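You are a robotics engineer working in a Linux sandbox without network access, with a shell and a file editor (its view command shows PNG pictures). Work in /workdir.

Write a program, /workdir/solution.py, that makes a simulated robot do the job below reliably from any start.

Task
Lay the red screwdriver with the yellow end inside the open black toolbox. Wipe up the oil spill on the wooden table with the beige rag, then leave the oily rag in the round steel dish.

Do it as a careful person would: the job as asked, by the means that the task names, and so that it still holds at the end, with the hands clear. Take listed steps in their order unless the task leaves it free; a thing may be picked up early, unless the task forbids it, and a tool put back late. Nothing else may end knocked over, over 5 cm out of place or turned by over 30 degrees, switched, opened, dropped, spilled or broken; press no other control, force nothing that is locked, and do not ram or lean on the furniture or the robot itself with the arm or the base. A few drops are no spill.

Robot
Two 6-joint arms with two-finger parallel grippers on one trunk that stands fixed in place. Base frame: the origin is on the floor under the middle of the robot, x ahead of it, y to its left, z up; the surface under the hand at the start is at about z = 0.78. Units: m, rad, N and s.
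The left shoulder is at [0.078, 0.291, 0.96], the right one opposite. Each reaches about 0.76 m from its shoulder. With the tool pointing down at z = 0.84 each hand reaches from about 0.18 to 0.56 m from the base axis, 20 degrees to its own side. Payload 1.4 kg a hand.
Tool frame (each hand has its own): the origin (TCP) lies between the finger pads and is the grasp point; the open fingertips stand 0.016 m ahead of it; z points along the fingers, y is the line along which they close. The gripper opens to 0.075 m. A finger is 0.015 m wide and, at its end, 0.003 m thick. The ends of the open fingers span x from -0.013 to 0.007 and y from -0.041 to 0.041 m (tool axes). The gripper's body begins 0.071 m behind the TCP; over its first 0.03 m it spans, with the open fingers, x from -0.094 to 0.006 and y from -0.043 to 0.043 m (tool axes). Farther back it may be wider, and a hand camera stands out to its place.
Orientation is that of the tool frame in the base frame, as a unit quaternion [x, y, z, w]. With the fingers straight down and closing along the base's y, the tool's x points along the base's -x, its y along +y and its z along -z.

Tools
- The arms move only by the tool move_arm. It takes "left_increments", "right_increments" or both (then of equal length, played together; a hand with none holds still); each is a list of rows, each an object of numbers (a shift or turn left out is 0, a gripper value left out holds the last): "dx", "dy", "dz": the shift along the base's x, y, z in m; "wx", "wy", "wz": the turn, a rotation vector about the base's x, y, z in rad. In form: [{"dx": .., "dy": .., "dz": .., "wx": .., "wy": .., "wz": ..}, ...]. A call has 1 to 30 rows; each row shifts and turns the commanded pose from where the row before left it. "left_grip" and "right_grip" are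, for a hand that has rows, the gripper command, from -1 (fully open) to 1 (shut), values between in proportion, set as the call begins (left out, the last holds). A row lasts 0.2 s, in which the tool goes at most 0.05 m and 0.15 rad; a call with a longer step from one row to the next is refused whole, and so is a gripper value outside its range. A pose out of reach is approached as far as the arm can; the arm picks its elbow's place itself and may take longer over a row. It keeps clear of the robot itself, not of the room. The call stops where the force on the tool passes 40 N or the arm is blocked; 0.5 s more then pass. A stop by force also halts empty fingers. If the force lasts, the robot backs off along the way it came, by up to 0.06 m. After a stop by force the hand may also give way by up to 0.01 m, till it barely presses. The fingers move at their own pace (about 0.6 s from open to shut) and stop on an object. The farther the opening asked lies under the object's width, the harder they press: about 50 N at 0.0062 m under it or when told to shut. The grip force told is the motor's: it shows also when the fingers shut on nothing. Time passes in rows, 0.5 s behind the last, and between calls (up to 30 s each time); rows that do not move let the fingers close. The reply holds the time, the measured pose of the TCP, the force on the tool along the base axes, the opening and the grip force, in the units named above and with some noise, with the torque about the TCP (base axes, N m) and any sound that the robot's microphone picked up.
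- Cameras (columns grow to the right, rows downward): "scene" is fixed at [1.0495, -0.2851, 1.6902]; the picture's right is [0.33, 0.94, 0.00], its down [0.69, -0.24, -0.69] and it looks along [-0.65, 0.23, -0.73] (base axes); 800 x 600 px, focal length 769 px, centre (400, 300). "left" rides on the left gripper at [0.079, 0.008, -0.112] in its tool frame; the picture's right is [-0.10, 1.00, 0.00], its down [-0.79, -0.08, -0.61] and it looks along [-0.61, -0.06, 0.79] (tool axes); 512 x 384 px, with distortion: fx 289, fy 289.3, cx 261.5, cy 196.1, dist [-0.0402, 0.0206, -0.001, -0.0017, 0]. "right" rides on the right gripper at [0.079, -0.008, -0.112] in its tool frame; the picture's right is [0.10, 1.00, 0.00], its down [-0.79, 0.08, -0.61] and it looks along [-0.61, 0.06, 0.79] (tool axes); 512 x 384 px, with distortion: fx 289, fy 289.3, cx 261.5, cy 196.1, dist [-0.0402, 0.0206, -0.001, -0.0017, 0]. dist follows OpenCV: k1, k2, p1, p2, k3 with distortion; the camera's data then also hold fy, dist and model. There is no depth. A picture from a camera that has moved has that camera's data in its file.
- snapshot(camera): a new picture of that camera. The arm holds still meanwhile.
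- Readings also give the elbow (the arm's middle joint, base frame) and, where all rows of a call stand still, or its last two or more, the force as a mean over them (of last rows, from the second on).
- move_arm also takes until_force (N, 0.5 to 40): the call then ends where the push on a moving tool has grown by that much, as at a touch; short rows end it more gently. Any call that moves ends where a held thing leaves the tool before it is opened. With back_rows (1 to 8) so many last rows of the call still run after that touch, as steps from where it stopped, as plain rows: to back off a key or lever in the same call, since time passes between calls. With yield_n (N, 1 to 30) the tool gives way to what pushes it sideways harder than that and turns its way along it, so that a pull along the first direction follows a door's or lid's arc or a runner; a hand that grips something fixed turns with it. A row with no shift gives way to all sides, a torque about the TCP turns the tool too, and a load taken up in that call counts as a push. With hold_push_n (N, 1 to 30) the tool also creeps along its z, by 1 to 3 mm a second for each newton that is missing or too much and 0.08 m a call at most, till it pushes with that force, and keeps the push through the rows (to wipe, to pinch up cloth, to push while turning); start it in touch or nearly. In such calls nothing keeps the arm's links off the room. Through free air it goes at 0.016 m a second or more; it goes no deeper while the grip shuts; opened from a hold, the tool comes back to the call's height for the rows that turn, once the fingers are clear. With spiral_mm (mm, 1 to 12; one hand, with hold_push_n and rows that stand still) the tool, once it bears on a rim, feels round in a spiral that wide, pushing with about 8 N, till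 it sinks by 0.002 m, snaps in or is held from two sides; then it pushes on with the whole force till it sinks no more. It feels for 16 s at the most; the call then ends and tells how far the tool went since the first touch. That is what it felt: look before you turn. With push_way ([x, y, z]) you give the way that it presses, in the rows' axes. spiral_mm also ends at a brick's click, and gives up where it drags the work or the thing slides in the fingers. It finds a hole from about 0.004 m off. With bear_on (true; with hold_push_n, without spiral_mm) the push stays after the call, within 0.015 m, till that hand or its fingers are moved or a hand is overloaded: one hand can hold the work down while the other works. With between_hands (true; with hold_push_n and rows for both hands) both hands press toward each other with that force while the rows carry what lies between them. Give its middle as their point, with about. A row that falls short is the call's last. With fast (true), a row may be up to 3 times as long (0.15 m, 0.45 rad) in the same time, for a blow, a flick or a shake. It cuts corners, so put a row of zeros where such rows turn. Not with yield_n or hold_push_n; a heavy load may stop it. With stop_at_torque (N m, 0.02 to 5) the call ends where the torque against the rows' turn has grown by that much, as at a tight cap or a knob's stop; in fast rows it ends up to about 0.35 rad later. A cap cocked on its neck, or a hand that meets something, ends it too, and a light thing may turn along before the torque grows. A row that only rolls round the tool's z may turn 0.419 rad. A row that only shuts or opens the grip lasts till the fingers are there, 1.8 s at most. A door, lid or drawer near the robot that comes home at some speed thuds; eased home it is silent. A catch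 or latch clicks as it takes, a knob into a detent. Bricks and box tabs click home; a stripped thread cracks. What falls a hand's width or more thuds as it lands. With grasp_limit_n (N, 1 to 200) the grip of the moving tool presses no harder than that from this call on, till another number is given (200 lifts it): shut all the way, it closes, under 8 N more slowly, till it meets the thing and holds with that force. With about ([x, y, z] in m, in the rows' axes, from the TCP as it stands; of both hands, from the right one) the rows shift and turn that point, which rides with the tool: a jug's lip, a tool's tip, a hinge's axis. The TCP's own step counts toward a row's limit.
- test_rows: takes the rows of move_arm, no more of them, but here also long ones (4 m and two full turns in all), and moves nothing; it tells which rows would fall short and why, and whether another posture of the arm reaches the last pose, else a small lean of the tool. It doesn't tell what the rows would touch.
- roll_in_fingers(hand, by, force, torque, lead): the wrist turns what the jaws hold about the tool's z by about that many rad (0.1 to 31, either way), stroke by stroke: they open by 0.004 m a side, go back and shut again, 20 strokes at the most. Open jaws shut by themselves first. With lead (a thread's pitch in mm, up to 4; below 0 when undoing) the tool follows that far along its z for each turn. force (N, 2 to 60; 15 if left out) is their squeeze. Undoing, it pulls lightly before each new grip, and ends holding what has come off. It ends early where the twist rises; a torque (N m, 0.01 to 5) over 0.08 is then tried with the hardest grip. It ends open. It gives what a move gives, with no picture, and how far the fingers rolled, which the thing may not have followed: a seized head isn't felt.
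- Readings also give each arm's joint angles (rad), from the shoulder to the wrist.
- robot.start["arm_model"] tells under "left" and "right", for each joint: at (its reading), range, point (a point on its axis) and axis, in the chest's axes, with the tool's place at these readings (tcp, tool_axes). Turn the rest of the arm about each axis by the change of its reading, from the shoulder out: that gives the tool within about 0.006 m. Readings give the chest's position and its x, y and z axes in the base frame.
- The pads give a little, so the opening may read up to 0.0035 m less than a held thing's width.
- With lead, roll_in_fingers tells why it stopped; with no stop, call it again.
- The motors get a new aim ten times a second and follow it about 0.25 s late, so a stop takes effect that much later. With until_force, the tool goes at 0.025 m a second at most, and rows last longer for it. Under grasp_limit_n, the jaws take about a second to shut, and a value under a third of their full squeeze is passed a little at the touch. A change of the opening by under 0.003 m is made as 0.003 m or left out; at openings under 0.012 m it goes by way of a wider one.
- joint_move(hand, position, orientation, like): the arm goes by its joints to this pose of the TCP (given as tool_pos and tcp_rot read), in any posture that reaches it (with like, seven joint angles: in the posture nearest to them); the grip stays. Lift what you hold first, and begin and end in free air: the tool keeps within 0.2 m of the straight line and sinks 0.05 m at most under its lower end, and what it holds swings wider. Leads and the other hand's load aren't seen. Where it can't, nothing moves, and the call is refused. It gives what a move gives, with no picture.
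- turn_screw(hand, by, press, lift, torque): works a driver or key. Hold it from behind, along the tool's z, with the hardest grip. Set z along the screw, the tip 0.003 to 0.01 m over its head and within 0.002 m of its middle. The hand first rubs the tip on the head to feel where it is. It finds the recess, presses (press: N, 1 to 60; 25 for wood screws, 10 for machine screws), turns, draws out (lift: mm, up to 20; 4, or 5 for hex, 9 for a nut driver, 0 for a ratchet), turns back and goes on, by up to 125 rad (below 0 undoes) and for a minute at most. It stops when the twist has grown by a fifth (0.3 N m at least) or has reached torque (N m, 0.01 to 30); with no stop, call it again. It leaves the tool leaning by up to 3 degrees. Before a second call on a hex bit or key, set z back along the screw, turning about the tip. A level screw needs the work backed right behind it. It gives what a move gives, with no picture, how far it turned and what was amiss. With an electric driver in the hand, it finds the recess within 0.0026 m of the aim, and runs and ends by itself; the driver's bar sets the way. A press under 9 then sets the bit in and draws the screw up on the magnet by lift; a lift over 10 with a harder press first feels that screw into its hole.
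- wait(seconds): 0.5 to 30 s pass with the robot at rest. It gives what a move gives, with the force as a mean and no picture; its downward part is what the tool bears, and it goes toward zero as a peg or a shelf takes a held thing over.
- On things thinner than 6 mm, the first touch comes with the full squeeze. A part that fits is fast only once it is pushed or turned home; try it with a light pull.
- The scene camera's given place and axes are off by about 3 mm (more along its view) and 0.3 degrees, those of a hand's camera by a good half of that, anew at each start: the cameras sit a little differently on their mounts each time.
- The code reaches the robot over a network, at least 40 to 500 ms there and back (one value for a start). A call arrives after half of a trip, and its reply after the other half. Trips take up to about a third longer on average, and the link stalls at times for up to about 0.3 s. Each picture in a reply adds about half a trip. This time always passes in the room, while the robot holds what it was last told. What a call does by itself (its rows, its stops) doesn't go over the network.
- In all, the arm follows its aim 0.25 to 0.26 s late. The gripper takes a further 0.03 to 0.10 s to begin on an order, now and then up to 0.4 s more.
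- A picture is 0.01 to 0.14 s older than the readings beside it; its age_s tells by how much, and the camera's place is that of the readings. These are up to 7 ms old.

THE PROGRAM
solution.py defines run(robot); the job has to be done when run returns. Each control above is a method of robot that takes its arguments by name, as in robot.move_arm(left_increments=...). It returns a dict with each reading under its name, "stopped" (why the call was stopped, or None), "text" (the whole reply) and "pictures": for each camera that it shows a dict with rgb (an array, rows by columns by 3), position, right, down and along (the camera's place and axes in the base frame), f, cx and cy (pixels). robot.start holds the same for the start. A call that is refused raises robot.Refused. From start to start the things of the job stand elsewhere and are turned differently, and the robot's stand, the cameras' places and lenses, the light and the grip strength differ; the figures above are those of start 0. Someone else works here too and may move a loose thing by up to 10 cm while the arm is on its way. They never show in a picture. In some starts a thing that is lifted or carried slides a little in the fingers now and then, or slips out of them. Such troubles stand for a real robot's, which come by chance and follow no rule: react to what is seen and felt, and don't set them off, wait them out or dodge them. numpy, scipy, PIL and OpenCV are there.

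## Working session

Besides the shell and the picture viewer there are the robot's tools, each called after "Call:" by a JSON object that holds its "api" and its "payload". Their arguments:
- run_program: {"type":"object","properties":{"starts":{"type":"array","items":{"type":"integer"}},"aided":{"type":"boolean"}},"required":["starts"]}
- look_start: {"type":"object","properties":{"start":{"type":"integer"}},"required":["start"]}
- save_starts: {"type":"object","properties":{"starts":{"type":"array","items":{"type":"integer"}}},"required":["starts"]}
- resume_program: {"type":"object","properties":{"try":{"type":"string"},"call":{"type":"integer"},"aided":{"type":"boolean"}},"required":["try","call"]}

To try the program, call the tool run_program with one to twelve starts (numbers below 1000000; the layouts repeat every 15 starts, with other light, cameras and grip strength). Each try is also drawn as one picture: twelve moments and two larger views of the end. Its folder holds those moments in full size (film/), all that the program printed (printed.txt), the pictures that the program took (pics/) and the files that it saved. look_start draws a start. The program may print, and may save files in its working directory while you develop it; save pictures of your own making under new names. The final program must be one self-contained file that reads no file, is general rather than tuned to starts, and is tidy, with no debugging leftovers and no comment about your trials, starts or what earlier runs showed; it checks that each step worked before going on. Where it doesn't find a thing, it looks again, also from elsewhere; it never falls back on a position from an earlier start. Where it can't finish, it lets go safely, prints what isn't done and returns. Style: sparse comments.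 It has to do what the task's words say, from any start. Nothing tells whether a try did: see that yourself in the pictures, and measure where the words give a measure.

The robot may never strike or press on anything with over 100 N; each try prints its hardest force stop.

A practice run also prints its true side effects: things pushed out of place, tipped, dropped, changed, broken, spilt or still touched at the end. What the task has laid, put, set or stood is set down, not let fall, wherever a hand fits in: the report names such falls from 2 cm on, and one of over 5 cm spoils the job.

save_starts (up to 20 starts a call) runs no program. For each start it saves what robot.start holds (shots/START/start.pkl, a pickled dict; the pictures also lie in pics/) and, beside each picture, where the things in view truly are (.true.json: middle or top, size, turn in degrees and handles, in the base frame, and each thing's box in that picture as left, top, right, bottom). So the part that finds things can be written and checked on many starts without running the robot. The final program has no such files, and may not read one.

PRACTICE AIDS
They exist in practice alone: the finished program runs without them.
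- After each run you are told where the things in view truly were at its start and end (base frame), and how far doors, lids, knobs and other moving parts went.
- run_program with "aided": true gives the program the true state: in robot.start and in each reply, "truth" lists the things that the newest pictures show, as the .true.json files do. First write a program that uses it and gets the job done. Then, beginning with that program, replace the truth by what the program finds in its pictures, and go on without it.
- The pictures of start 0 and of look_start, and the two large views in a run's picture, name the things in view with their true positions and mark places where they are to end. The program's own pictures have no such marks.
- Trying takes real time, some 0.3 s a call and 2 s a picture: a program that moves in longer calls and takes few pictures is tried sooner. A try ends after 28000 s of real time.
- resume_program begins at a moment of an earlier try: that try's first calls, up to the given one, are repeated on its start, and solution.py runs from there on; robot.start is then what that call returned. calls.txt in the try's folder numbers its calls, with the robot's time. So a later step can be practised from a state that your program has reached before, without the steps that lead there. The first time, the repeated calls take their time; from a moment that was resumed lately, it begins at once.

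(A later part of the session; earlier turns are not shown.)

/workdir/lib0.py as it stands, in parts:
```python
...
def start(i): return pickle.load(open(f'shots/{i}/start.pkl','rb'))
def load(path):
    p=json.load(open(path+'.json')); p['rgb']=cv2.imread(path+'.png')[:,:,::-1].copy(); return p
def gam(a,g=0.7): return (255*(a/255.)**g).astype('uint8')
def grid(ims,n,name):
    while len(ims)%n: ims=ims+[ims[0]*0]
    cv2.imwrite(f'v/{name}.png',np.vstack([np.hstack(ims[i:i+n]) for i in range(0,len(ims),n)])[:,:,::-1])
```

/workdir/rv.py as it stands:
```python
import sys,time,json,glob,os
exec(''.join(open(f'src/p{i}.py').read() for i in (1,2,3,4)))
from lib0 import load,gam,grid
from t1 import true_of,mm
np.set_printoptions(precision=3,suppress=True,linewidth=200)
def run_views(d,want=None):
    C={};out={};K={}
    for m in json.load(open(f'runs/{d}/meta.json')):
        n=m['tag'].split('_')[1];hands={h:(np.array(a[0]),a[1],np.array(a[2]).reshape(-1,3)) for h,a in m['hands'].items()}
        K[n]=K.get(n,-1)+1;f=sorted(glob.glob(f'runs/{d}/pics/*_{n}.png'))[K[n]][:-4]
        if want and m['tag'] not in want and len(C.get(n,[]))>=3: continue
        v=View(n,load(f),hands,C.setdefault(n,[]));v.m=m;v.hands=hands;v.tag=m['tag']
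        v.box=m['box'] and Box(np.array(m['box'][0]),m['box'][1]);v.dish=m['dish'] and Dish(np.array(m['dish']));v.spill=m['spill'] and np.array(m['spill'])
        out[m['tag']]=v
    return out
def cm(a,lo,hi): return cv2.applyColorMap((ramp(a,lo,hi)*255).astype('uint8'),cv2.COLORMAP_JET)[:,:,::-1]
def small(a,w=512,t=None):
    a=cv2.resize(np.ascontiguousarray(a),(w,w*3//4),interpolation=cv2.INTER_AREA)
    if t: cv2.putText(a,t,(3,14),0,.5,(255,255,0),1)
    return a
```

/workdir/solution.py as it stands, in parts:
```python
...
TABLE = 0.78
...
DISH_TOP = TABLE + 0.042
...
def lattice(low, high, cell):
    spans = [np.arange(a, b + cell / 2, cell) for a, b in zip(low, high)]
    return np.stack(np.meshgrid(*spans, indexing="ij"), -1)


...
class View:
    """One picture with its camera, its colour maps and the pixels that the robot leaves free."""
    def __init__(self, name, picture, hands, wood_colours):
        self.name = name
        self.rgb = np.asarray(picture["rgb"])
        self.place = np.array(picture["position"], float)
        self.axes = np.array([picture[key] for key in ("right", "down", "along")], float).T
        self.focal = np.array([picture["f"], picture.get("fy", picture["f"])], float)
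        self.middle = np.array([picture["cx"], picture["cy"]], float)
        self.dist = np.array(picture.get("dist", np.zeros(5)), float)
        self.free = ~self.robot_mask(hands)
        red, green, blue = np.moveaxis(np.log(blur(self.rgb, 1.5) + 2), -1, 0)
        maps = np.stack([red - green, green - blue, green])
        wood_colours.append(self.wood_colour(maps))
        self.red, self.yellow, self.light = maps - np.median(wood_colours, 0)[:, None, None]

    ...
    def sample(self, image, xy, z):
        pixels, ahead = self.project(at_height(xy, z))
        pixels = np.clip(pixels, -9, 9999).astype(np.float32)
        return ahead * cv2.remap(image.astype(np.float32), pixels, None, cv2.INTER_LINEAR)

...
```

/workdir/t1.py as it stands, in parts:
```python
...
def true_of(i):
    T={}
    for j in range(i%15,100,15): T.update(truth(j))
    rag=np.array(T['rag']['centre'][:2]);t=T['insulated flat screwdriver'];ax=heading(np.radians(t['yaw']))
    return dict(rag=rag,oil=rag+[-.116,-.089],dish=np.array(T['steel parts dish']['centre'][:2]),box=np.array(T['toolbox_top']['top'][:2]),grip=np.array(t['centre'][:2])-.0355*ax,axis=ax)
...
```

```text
truly, at the start (base frame, m): insulated flat screwdriver middle [0.184, 0.014, 0.792], turned -107.0 degrees; toolbox top [0.48, -0.29, 0.784], turned -180.0 degrees; rag middle [0.571, 0.293, 0.793], its own corners [[0.547, 0.232, 0.781], [0.448, 0.335, 0.794], [0.546, 0.315, 0.805], [0.705, 0.224, 0.781]], 27% lying open; parts dish top [0.234, 0.235, 0.794], turned -115.0 degrees; steel parts dish middle [0.234, 0.235, 0.801], turned -115.0 degrees; chair-end toolbox latch middle [0.33, -0.495, 0.873], turned to 165.0 degrees (shut 0.0, open 165.0); toolbox middle [0.476, -0.29, 0.855], turned -180.0 degrees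; large adjustable wrench middle [0.468, -0.33, 0.794], turned -94.0 degrees; front-end toolbox latch middle [0.33, -0.085, 0.873], turned to 165.0 degrees (shut 0.0, open 165.0); large ratchet lever middle [0.453, -0.169, 0.803], turned to 25.0 degrees (shut -25.0, open 25.0); small adjustable wrench middle [0.402, -0.1, 0.79], turned 90.0 degrees; medium adjustable wrench middle [0.551, -0.345, 0.792], turned -93.0 degrees; large ratchet middle [0.44, -0.084, 0.798], turned -90.0 degrees; small adjustable wrench worm middle [0.407, -0.037, 0.79], turned to 1161.3 degrees (shut 0.0, open 2555.0); small adjustable wrench jaw middle [0.411, -0.02, 0.791], slid to 0.0107 (shut 0.0, open 0.023); short extension bar middle [0.48, -0.065, 0.792], turned -90.0 degrees
truly, at the end (base frame, m): insulated flat screwdriver middle [0.421, -0.298, 0.796], turned -86.0 degrees; toolbox top [0.48, -0.29, 0.784], turned -180.0 degrees; rag middle [0.246, 0.233, 0.815], its own corners [[0.229, 0.191, 0.795], [0.242, 0.293, 0.797], [0.228, 0.255, 0.83], [0.238, 0.183, 0.798]], 12% lying open; parts dish top [0.234, 0.235, 0.794], turned -115.0 degrees; steel parts dish middle [0.234, 0.235, 0.801], turned -115.0 degrees; chair-end toolbox latch middle [0.33, -0.495, 0.873], turned to 165.0 degrees (shut 0.0, open 165.0); front-end toolbox latch middle [0.33, -0.085, 0.873], turned to 165.0 degrees (shut 0.0, open 165.0); toolbox middle [0.476, -0.29, 0.855], turned -180.0 degrees; large adjustable wrench middle [0.468, -0.33, 0.794], turned -94.0 degrees; large ratchet lever middle [0.453, -0.169, 0.803], turned to 25.0 degrees (shut -25.0, open 25.0); large adjustable wrench worm middle [0.451, -0.446, 0.796], turned to 1858.1 degrees (shut 0.0, open 2555.0); small adjustable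 wrench middle [0.402, -0.1, 0.79], turned 90.0 degrees; large ratchet middle [0.44, -0.084, 0.798], turned -90.0 degrees; medium adjustable wrench middle [0.551, -0.345, 0.792], turned -93.0 degrees; medium adjustable wrench worm middle [0.538, -0.438, 0.793], turned to 1509.7 degrees (shut 0.0, open 2555.0); small adjustable wrench worm middle [0.407, -0.037, 0.79], turned to 1161.3 degrees (shut 0.0, open 2555.0)
truly, parts that move: chair-end toolbox latch turns from 0 (shut) to 165 (open) degrees: 165 at the start, 165 to 165 on the way, 165 at the end; front-end toolbox latch turns from 0 (shut) to 165 (open) degrees: 165 at the start, 165 to 165 on the way, 165 at the end; large ratchet lever turns from -25 (shut) to 25 (open) degrees: 25 at the start, 25 to 25 on the way, 25 at the end; small adjustable wrench worm turns from 0 (shut) to 2555 (open) degrees: 1161.3 at the start, 1161.3 to 1161.3 on the way, 1161.3 at the end; small adjustable wrench jaw slides from 0 (shut) to 23 (open) mm: 10.7 at the start, 10.7 to 10.7 on the way, 10.7 at the end; medium adjustable wrench jaw slides from 0 (shut) to 35 (open) mm: 20.8 at the start, 20.8 to 20.8 on the way, 20.8 at the end; large adjustable wrench worm turns from 0 (shut) to 2555 (open) degrees: 1858.1 at the start, 1858.1 to 1858.1 on the way, 1858.1 at the end; medium adjustable wrench worm turns from 0 (shut) to 2555 (open) degrees: 1509.7 at the start, 1509.7 to 1509.7 on the way, 1509.7 at the end

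start 298: the program ran to its end; ended at 138 s after 68 calls; force stops 0; side effects: none; picture: runs/024_start298/film.png
truly, at the start (base frame, m): insulated flat screwdriver middle [0.391, -0.181, 0.792], turned -102.0 degrees; toolbox top [0.63, -0.34, 0.784], turned -180.0 degrees; rag middle [0.721, 0.244, 0.793], its own corners [[0.697, 0.182, 0.781], [0.598, 0.285, 0.794], [0.696, 0.265, 0.805], [0.855, 0.175, 0.781]], 27% lying open; parts dish top [0.422, 0.244, 0.794], turned 136.0 degrees; front-end toolbox latch middle [0.48, -0.135, 0.873], turned to 165.0 degrees (shut 0.0, open 165.0); steel parts dish middle [0.422, 0.244, 0.801], turned 136.0 degrees; small adjustable wrench middle [0.552, -0.149, 0.79], turned 90.0 degrees; large ratchet middle [0.59, -0.134, 0.798], turned -90.0 degrees; short extension bar middle [0.63, -0.115, 0.792], turned -90.0 degrees; teal flat screwdriver middle [0.655, -0.164, 0.792], turned -97.0 degrees; toolbox middle [0.626, -0.34, 0.855], turned -180.0 degrees; brown cross-head screwdriver middle [0.69, -0.165, 0.796], turned -90.0 degrees
truly, at the end (base frame, m): insulated flat screwdriver middle [0.557, -0.354, 0.796], turned -92.0 degrees; toolbox top [0.63, -0.34, 0.784], turned -180.0 degrees; rag middle [0.431, 0.241, 0.816], its own corners [[0.42, 0.251, 0.795], [0.342, 0.268, 0.814], [0.426, 0.26, 0.829], [0.417, 0.215, 0.806]], 12% lying open; parts dish top [0.422, 0.244, 0.794], turned 136.0 degrees; steel parts dish middle [0.422, 0.244, 0.801], turned 136.0 degrees; front-end toolbox latch middle [0.48, -0.135, 0.873], turned to 165.0 degrees (shut 0.0, open 165.0); chair-end toolbox latch middle [0.48, -0.545, 0.873], turned to 165.0 degrees (shut 0.0, open 165.0); small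 adjustable wrench middle [0.552, -0.149, 0.79], turned 90.0 degrees; toolbox middle [0.626, -0.34, 0.855], turned -180.0 degrees; large adjustable wrench middle [0.619, -0.379, 0.794], turned -94.0 degrees; large ratchet middle [0.59, -0.134, 0.798], turned -90.0 degrees; large adjustable wrench jaw middle [0.58, -0.524, 0.796], slid to 0.032 (shut 0.0, open 0.044); large adjustable wrench worm middle [0.601, -0.496, 0.796], turned to 1858.1 degrees (shut 0.0, open 2555.0)
truly, parts that move: front-end toolbox latch turns from 0 (shut) to 165 (open) degrees: 165 at the start, 165 to 165 on the way, 165 at the end; chair-end toolbox latch turns from 0 (shut) to 165 (open) degrees: 165 at the start, 165 to 165 on the way, 165 at the end; large adjustable wrench jaw slides from 0 (shut) to 44 (open) mm: 32 at the start, 32 to 32 on the way, 32 at the end; large adjustable wrench worm turns from 0 (shut) to 2555 (open) degrees: 1858.1 at the start, 1858.1 to 1858.1 on the way, 1858.1 at the end; medium adjustable wrench worm turns from 0 (shut) to 2555 (open) degrees: 1509.7 at the start, 1509.7 to 1509.7 on the way, 1509.7 at the end; medium adjustable wrench jaw slides from 0 (shut) to 35 (open) mm: 20.8 at the start, 20.8 to 20.8 on the way, 20.8 at the end; toolbox lid turns from 0 (shut) to 112 (open) degrees: 112 at the start, 112 to 112 on the way, 112 at the end; small adjustable wrench worm turns from 0 (shut) to 2555 (open) degrees: 1161.3 at the start, 1161.3 to 1161.3 on the way, 1161.3 at the end

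start 314: the program ran to its end; ended at 169 s after 81 calls; force stops 0; side effects: none; picture: runs/024_start314/film.png
truly, at the start (base frame, m): insulated flat screwdriver middle [0.337, -0.172, 0.792], turned 151.0 degrees; toolbox top [0.58, -0.34, 0.784], turned -180.0 degrees; rag middle [0.671, 0.243, 0.793], its own corners [[0.647, 0.182, 0.781], [0.548, 0.285, 0.794], [0.646, 0.265, 0.805], [0.805, 0.174, 0.781]], 27% lying open; parts dish top [0.373, 0.199, 0.794], turned -24.0 degrees; front-end toolbox latch middle [0.43, -0.135, 0.873], turned to 165.0 degrees (shut 0.0, open 165.0); steel parts dish middle [0.373, 0.199, 0.801], turned -24.0 degrees; small adjustable wrench middle [0.502, -0.15, 0.79], turned 90.0 degrees; small adjustable wrench worm middle [0.507, -0.087, 0.79], turned to 1161.3 degrees (shut 0.0, open 2555.0); small adjustable wrench jaw middle [0.511, -0.07, 0.791], slid to 0.0107 (shut 0.0, open 0.023); large ratchet middle [0.54, -0.134, 0.798], turned -90.0 degrees; short extension bar middle [0.58, -0.115, 0.792], turned -90.0 degrees; teal flat screwdriver middle [0.605, -0.164, 0.792], turned -97.0 degrees; brown cross-head screwdriver middle [0.64, -0.165, 0.796], turned -90.0 degrees; toolbox middle [0.576, -0.34, 0.855], turned -180.0 degrees; small ratchet middle [0.674, -0.143, 0.795], turned -90.0 degrees; large adjustable wrench middle [0.568, -0.38, 0.794], turned -94.0 degrees
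truly, at the end (base frame, m): insulated flat screwdriver middle [0.513, -0.366, 0.796], turned 96.0 degrees; toolbox top [0.58, -0.34, 0.784], turned -180.0 degrees; rag middle [0.382, 0.192, 0.815], its own corners [[0.382, 0.176, 0.797], [0.3, 0.225, 0.816], [0.381, 0.206, 0.82], [0.425, 0.156, 0.802]], 13% lying open; parts dish top [0.373, 0.199, 0.794], turned -24.0 degrees; front-end toolbox latch middle [0.43, -0.135, 0.873], turned to 165.0 degrees (shut 0.0, open 165.0); steel parts dish middle [0.373, 0.199, 0.801], turned -24.0 degrees; chair-end toolbox latch middle [0.43, -0.545, 0.873], turned to 165.0 degrees (shut 0.0, open 165.0); toolbox middle [0.576, -0.34, 0.855], turned -180.0 degrees; small adjustable wrench middle [0.502, -0.15, 0.79], turned 90.0 degrees; large adjustable wrench middle [0.568, -0.38, 0.794], turned -94.0 degrees; small adjustable wrench worm middle [0.507, -0.087, 0.79], turned to 1161.3 degrees (shut 0.0, open 2555.0); large ratchet middle [0.54, -0.134, 0.798], turned -90.0 degrees; small adjustable wrench jaw middle [0.511, -0.07, 0.791], slid to 0.0107 (shut 0.0, open 0.023); large adjustable wrench jaw middle [0.529, -0.524, 0.796], slid to 0.032 (shut 0.0, open 0.044); large adjustable wrench worm middle [0.551, -0.496, 0.796], turned to 1858.1 degrees (shut 0.0, open 2555.0); short extension bar middle [0.58, -0.115, 0.792], turned -90.0 degrees
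truly, parts that move: front-end toolbox latch turns from 0 (shut) to 165 (open) degrees: 165 at the start, 165 to 165 on the way, 165 at the end; small adjustable wrench worm turns from 0 (shut) to 2555 (open) degrees: 1161.3 at the start, 1161.3 to 1161.3 on the way, 1161.3 at the end; small adjustable wrench jaw slides from 0 (shut) to 23 (open) mm: 10.7 at the start, 10.7 to 10.7 on the way, 10.7 at the end; large adjustable wrench worm turns from 0 (shut) to 2555 (open) degrees: 1858.1 at the start, 1858.1 to 1858.1 on the way, 1858.1 at the end; large adjustable wrench jaw slides from 0 (shut) to 44 (open) mm: 32 at the start, 32 to 32 on the way, 32 at the end; medium adjustable wrench jaw slides from 0 (shut) to 35 (open) mm: 20.8 at the start, 20.8 to 20.8 on the way, 20.8 at the end; medium adjustable wrench worm turns from 0 (shut) to 2555 (open) degrees: 1509.7 at the start, 1509.7 to 1509.7 on the way, 1509.7 at the end; toolbox lid turns from 0 (shut) to 112 (open) degrees: 112 at the start, 112 to 112 on the way, 112 at the end
Trying again: the right hand missed its hold.
```

```bash
cd /workdir; cp solution.py final_v1.py; cat > fin.py <<'EOF'
# fin.py RUNDIRS: per run: oil before (scene), oil place after (hand), dish after (hand)
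from rv import *
import re
ims=[]
for d in sys.argv[1:]:
    s=int(re.search(r'start(\d+)',d).group(1));T=true_of(s)
    def top(f,c,z,r=.11,n=250):
        p=load(f[:-4]);v=View.__new__(View);v.rgb=np.asarray(p['rgb']);v.place=np.array(p['position']);v.axes=np.array([p[k] for k in('right','down','along')]).T
        v.focal=np.array([p['f'],p.get('fy',p['f'])]);v.middle=np.array([p['cx'],p['cy']]);v.dist=np.array(p.get('dist',np.zeros(5)))
        g=lattice(c-r,c+r,2*r/n)[:n,:n];return np.ascontiguousarray(np.stack([v.sample(gam(v.rgb)[...,i],g,z) for i in range(3)],-1).astype('uint8'))
    L=sorted(glob.glob(d+'/pics/*_left.png'));S=sorted(glob.glob(d+'/pics/*_scene.png'))
    a=[top(S[1],T['oil'],TABLE),top(L[-2],T['oil'],TABLE),top(L[-1],T['dish'],DISH_TOP,.14)]
    for x,t in zip(a,('before','after','dish')): cv2.putText(x,f'{s} {t}',(3,14),0,.5,(255,255,0),1)
    ims+=a
grid(ims,6,'a')
EOF
python3 fin.py runs/024_*; sed -n 15,32p runs/024_start314/calls.txt | cut -c1-200; ls runs/024_start314/pics | grep right.png
```

```text
15 26.2 s move_arm
16 26.5 s snapshot
17 28.0 s move_arm
18 28.3 s snapshot
19 32.2 s move_arm
20 33.2 s move_arm
21 33.5 s snapshot
22 36.0 s move_arm
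23 38.0 s move_arm
24 38.3 s snapshot
25 40.1 s move_arm
26 45.1 s move_arm
27 45.4 s snapshot
28 47.7 s move_arm
29 48.0 s snapshot
30 51.9 s move_arm
31 52.9 s move_arm
32 53.2 s snapshot
000_right.png
006_right.png
008_right.png
011_right.png
015_right.png
018_right.png
020_right.png
024_right.png
032_right.png
034_right.png
038_right.png
043_right.png
050_right.png
```

View /workdir/v/a.png

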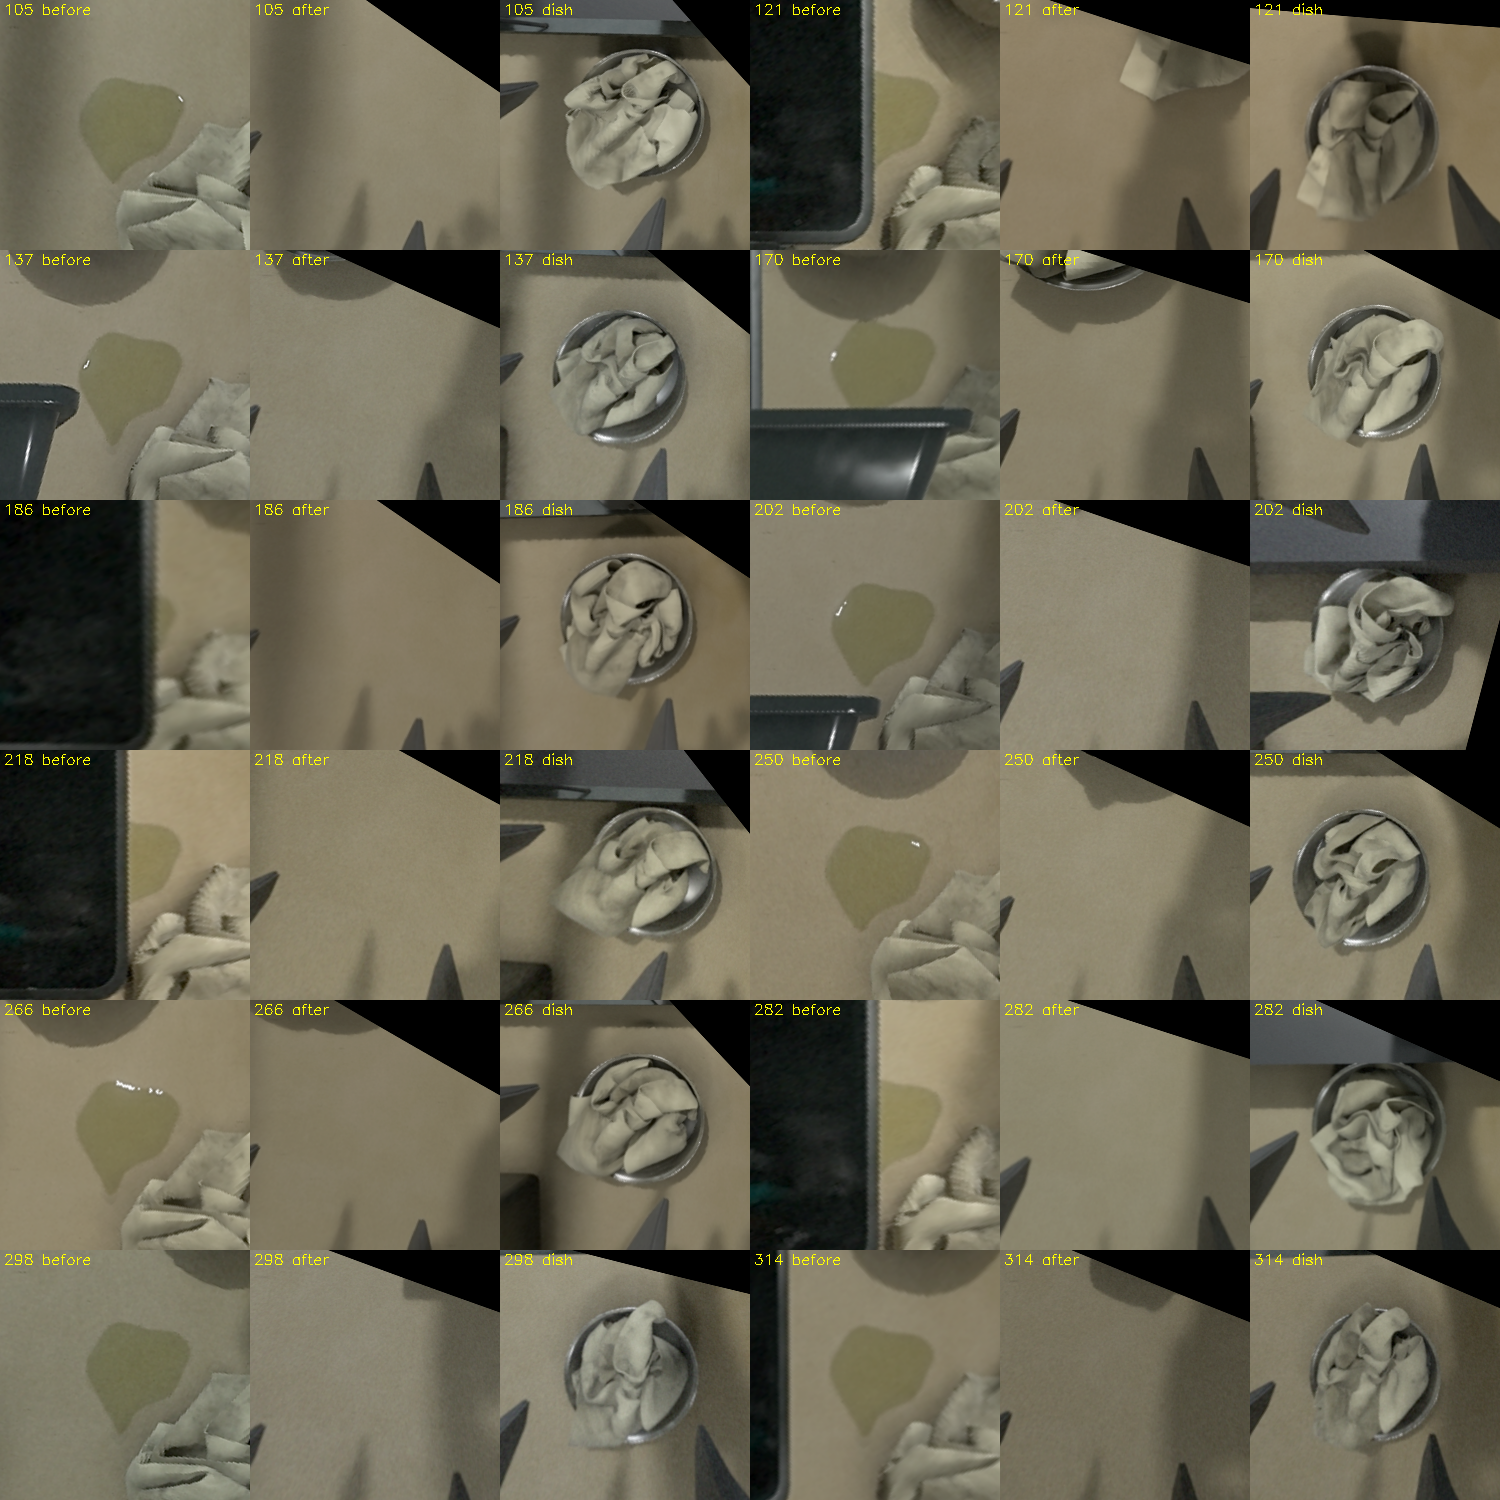

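```bash
cd /workdir && ls && cmp solution.py final_v1.py && wc -l solution.py && ls runs/024_start121 runs/024_start121/film && cat runs/024_start121/printed.txt | head -50
```

```text
__pycache__
a.py
build.sh
c1.py
c2.py
dishv.py
e1.py
e2.py
e3.py
e4.py
endv.py
fake.py
fin.py
final_v1.py
kin0.py
lib0.py
lib1.py
mont.py
o1.py
o2.py
pics
runs
rv.py
shots
show.py
solution.py
src
src_bak21
start0
sub.py
t1.out
t1.py
t10.py
t2.py
t3.py
t4.py
t40.py
t41.py
t42.py
t43.py
t5.py
t6.py
t7.py
t8.py
t9.py
tab.py
v
1148 solution.py
runs/024_start121:
calls.txt
film
film.png
pics
printed.txt
solution.py

runs/024_start121/film:
00_0s.png
01_6s.png
02_15s.png
03_26s.png
04_40s.png
05_47s.png
06_58s.png
07_65s.png
08_87s.png
09_97s.png
10_113s.png
11_125s.png
```

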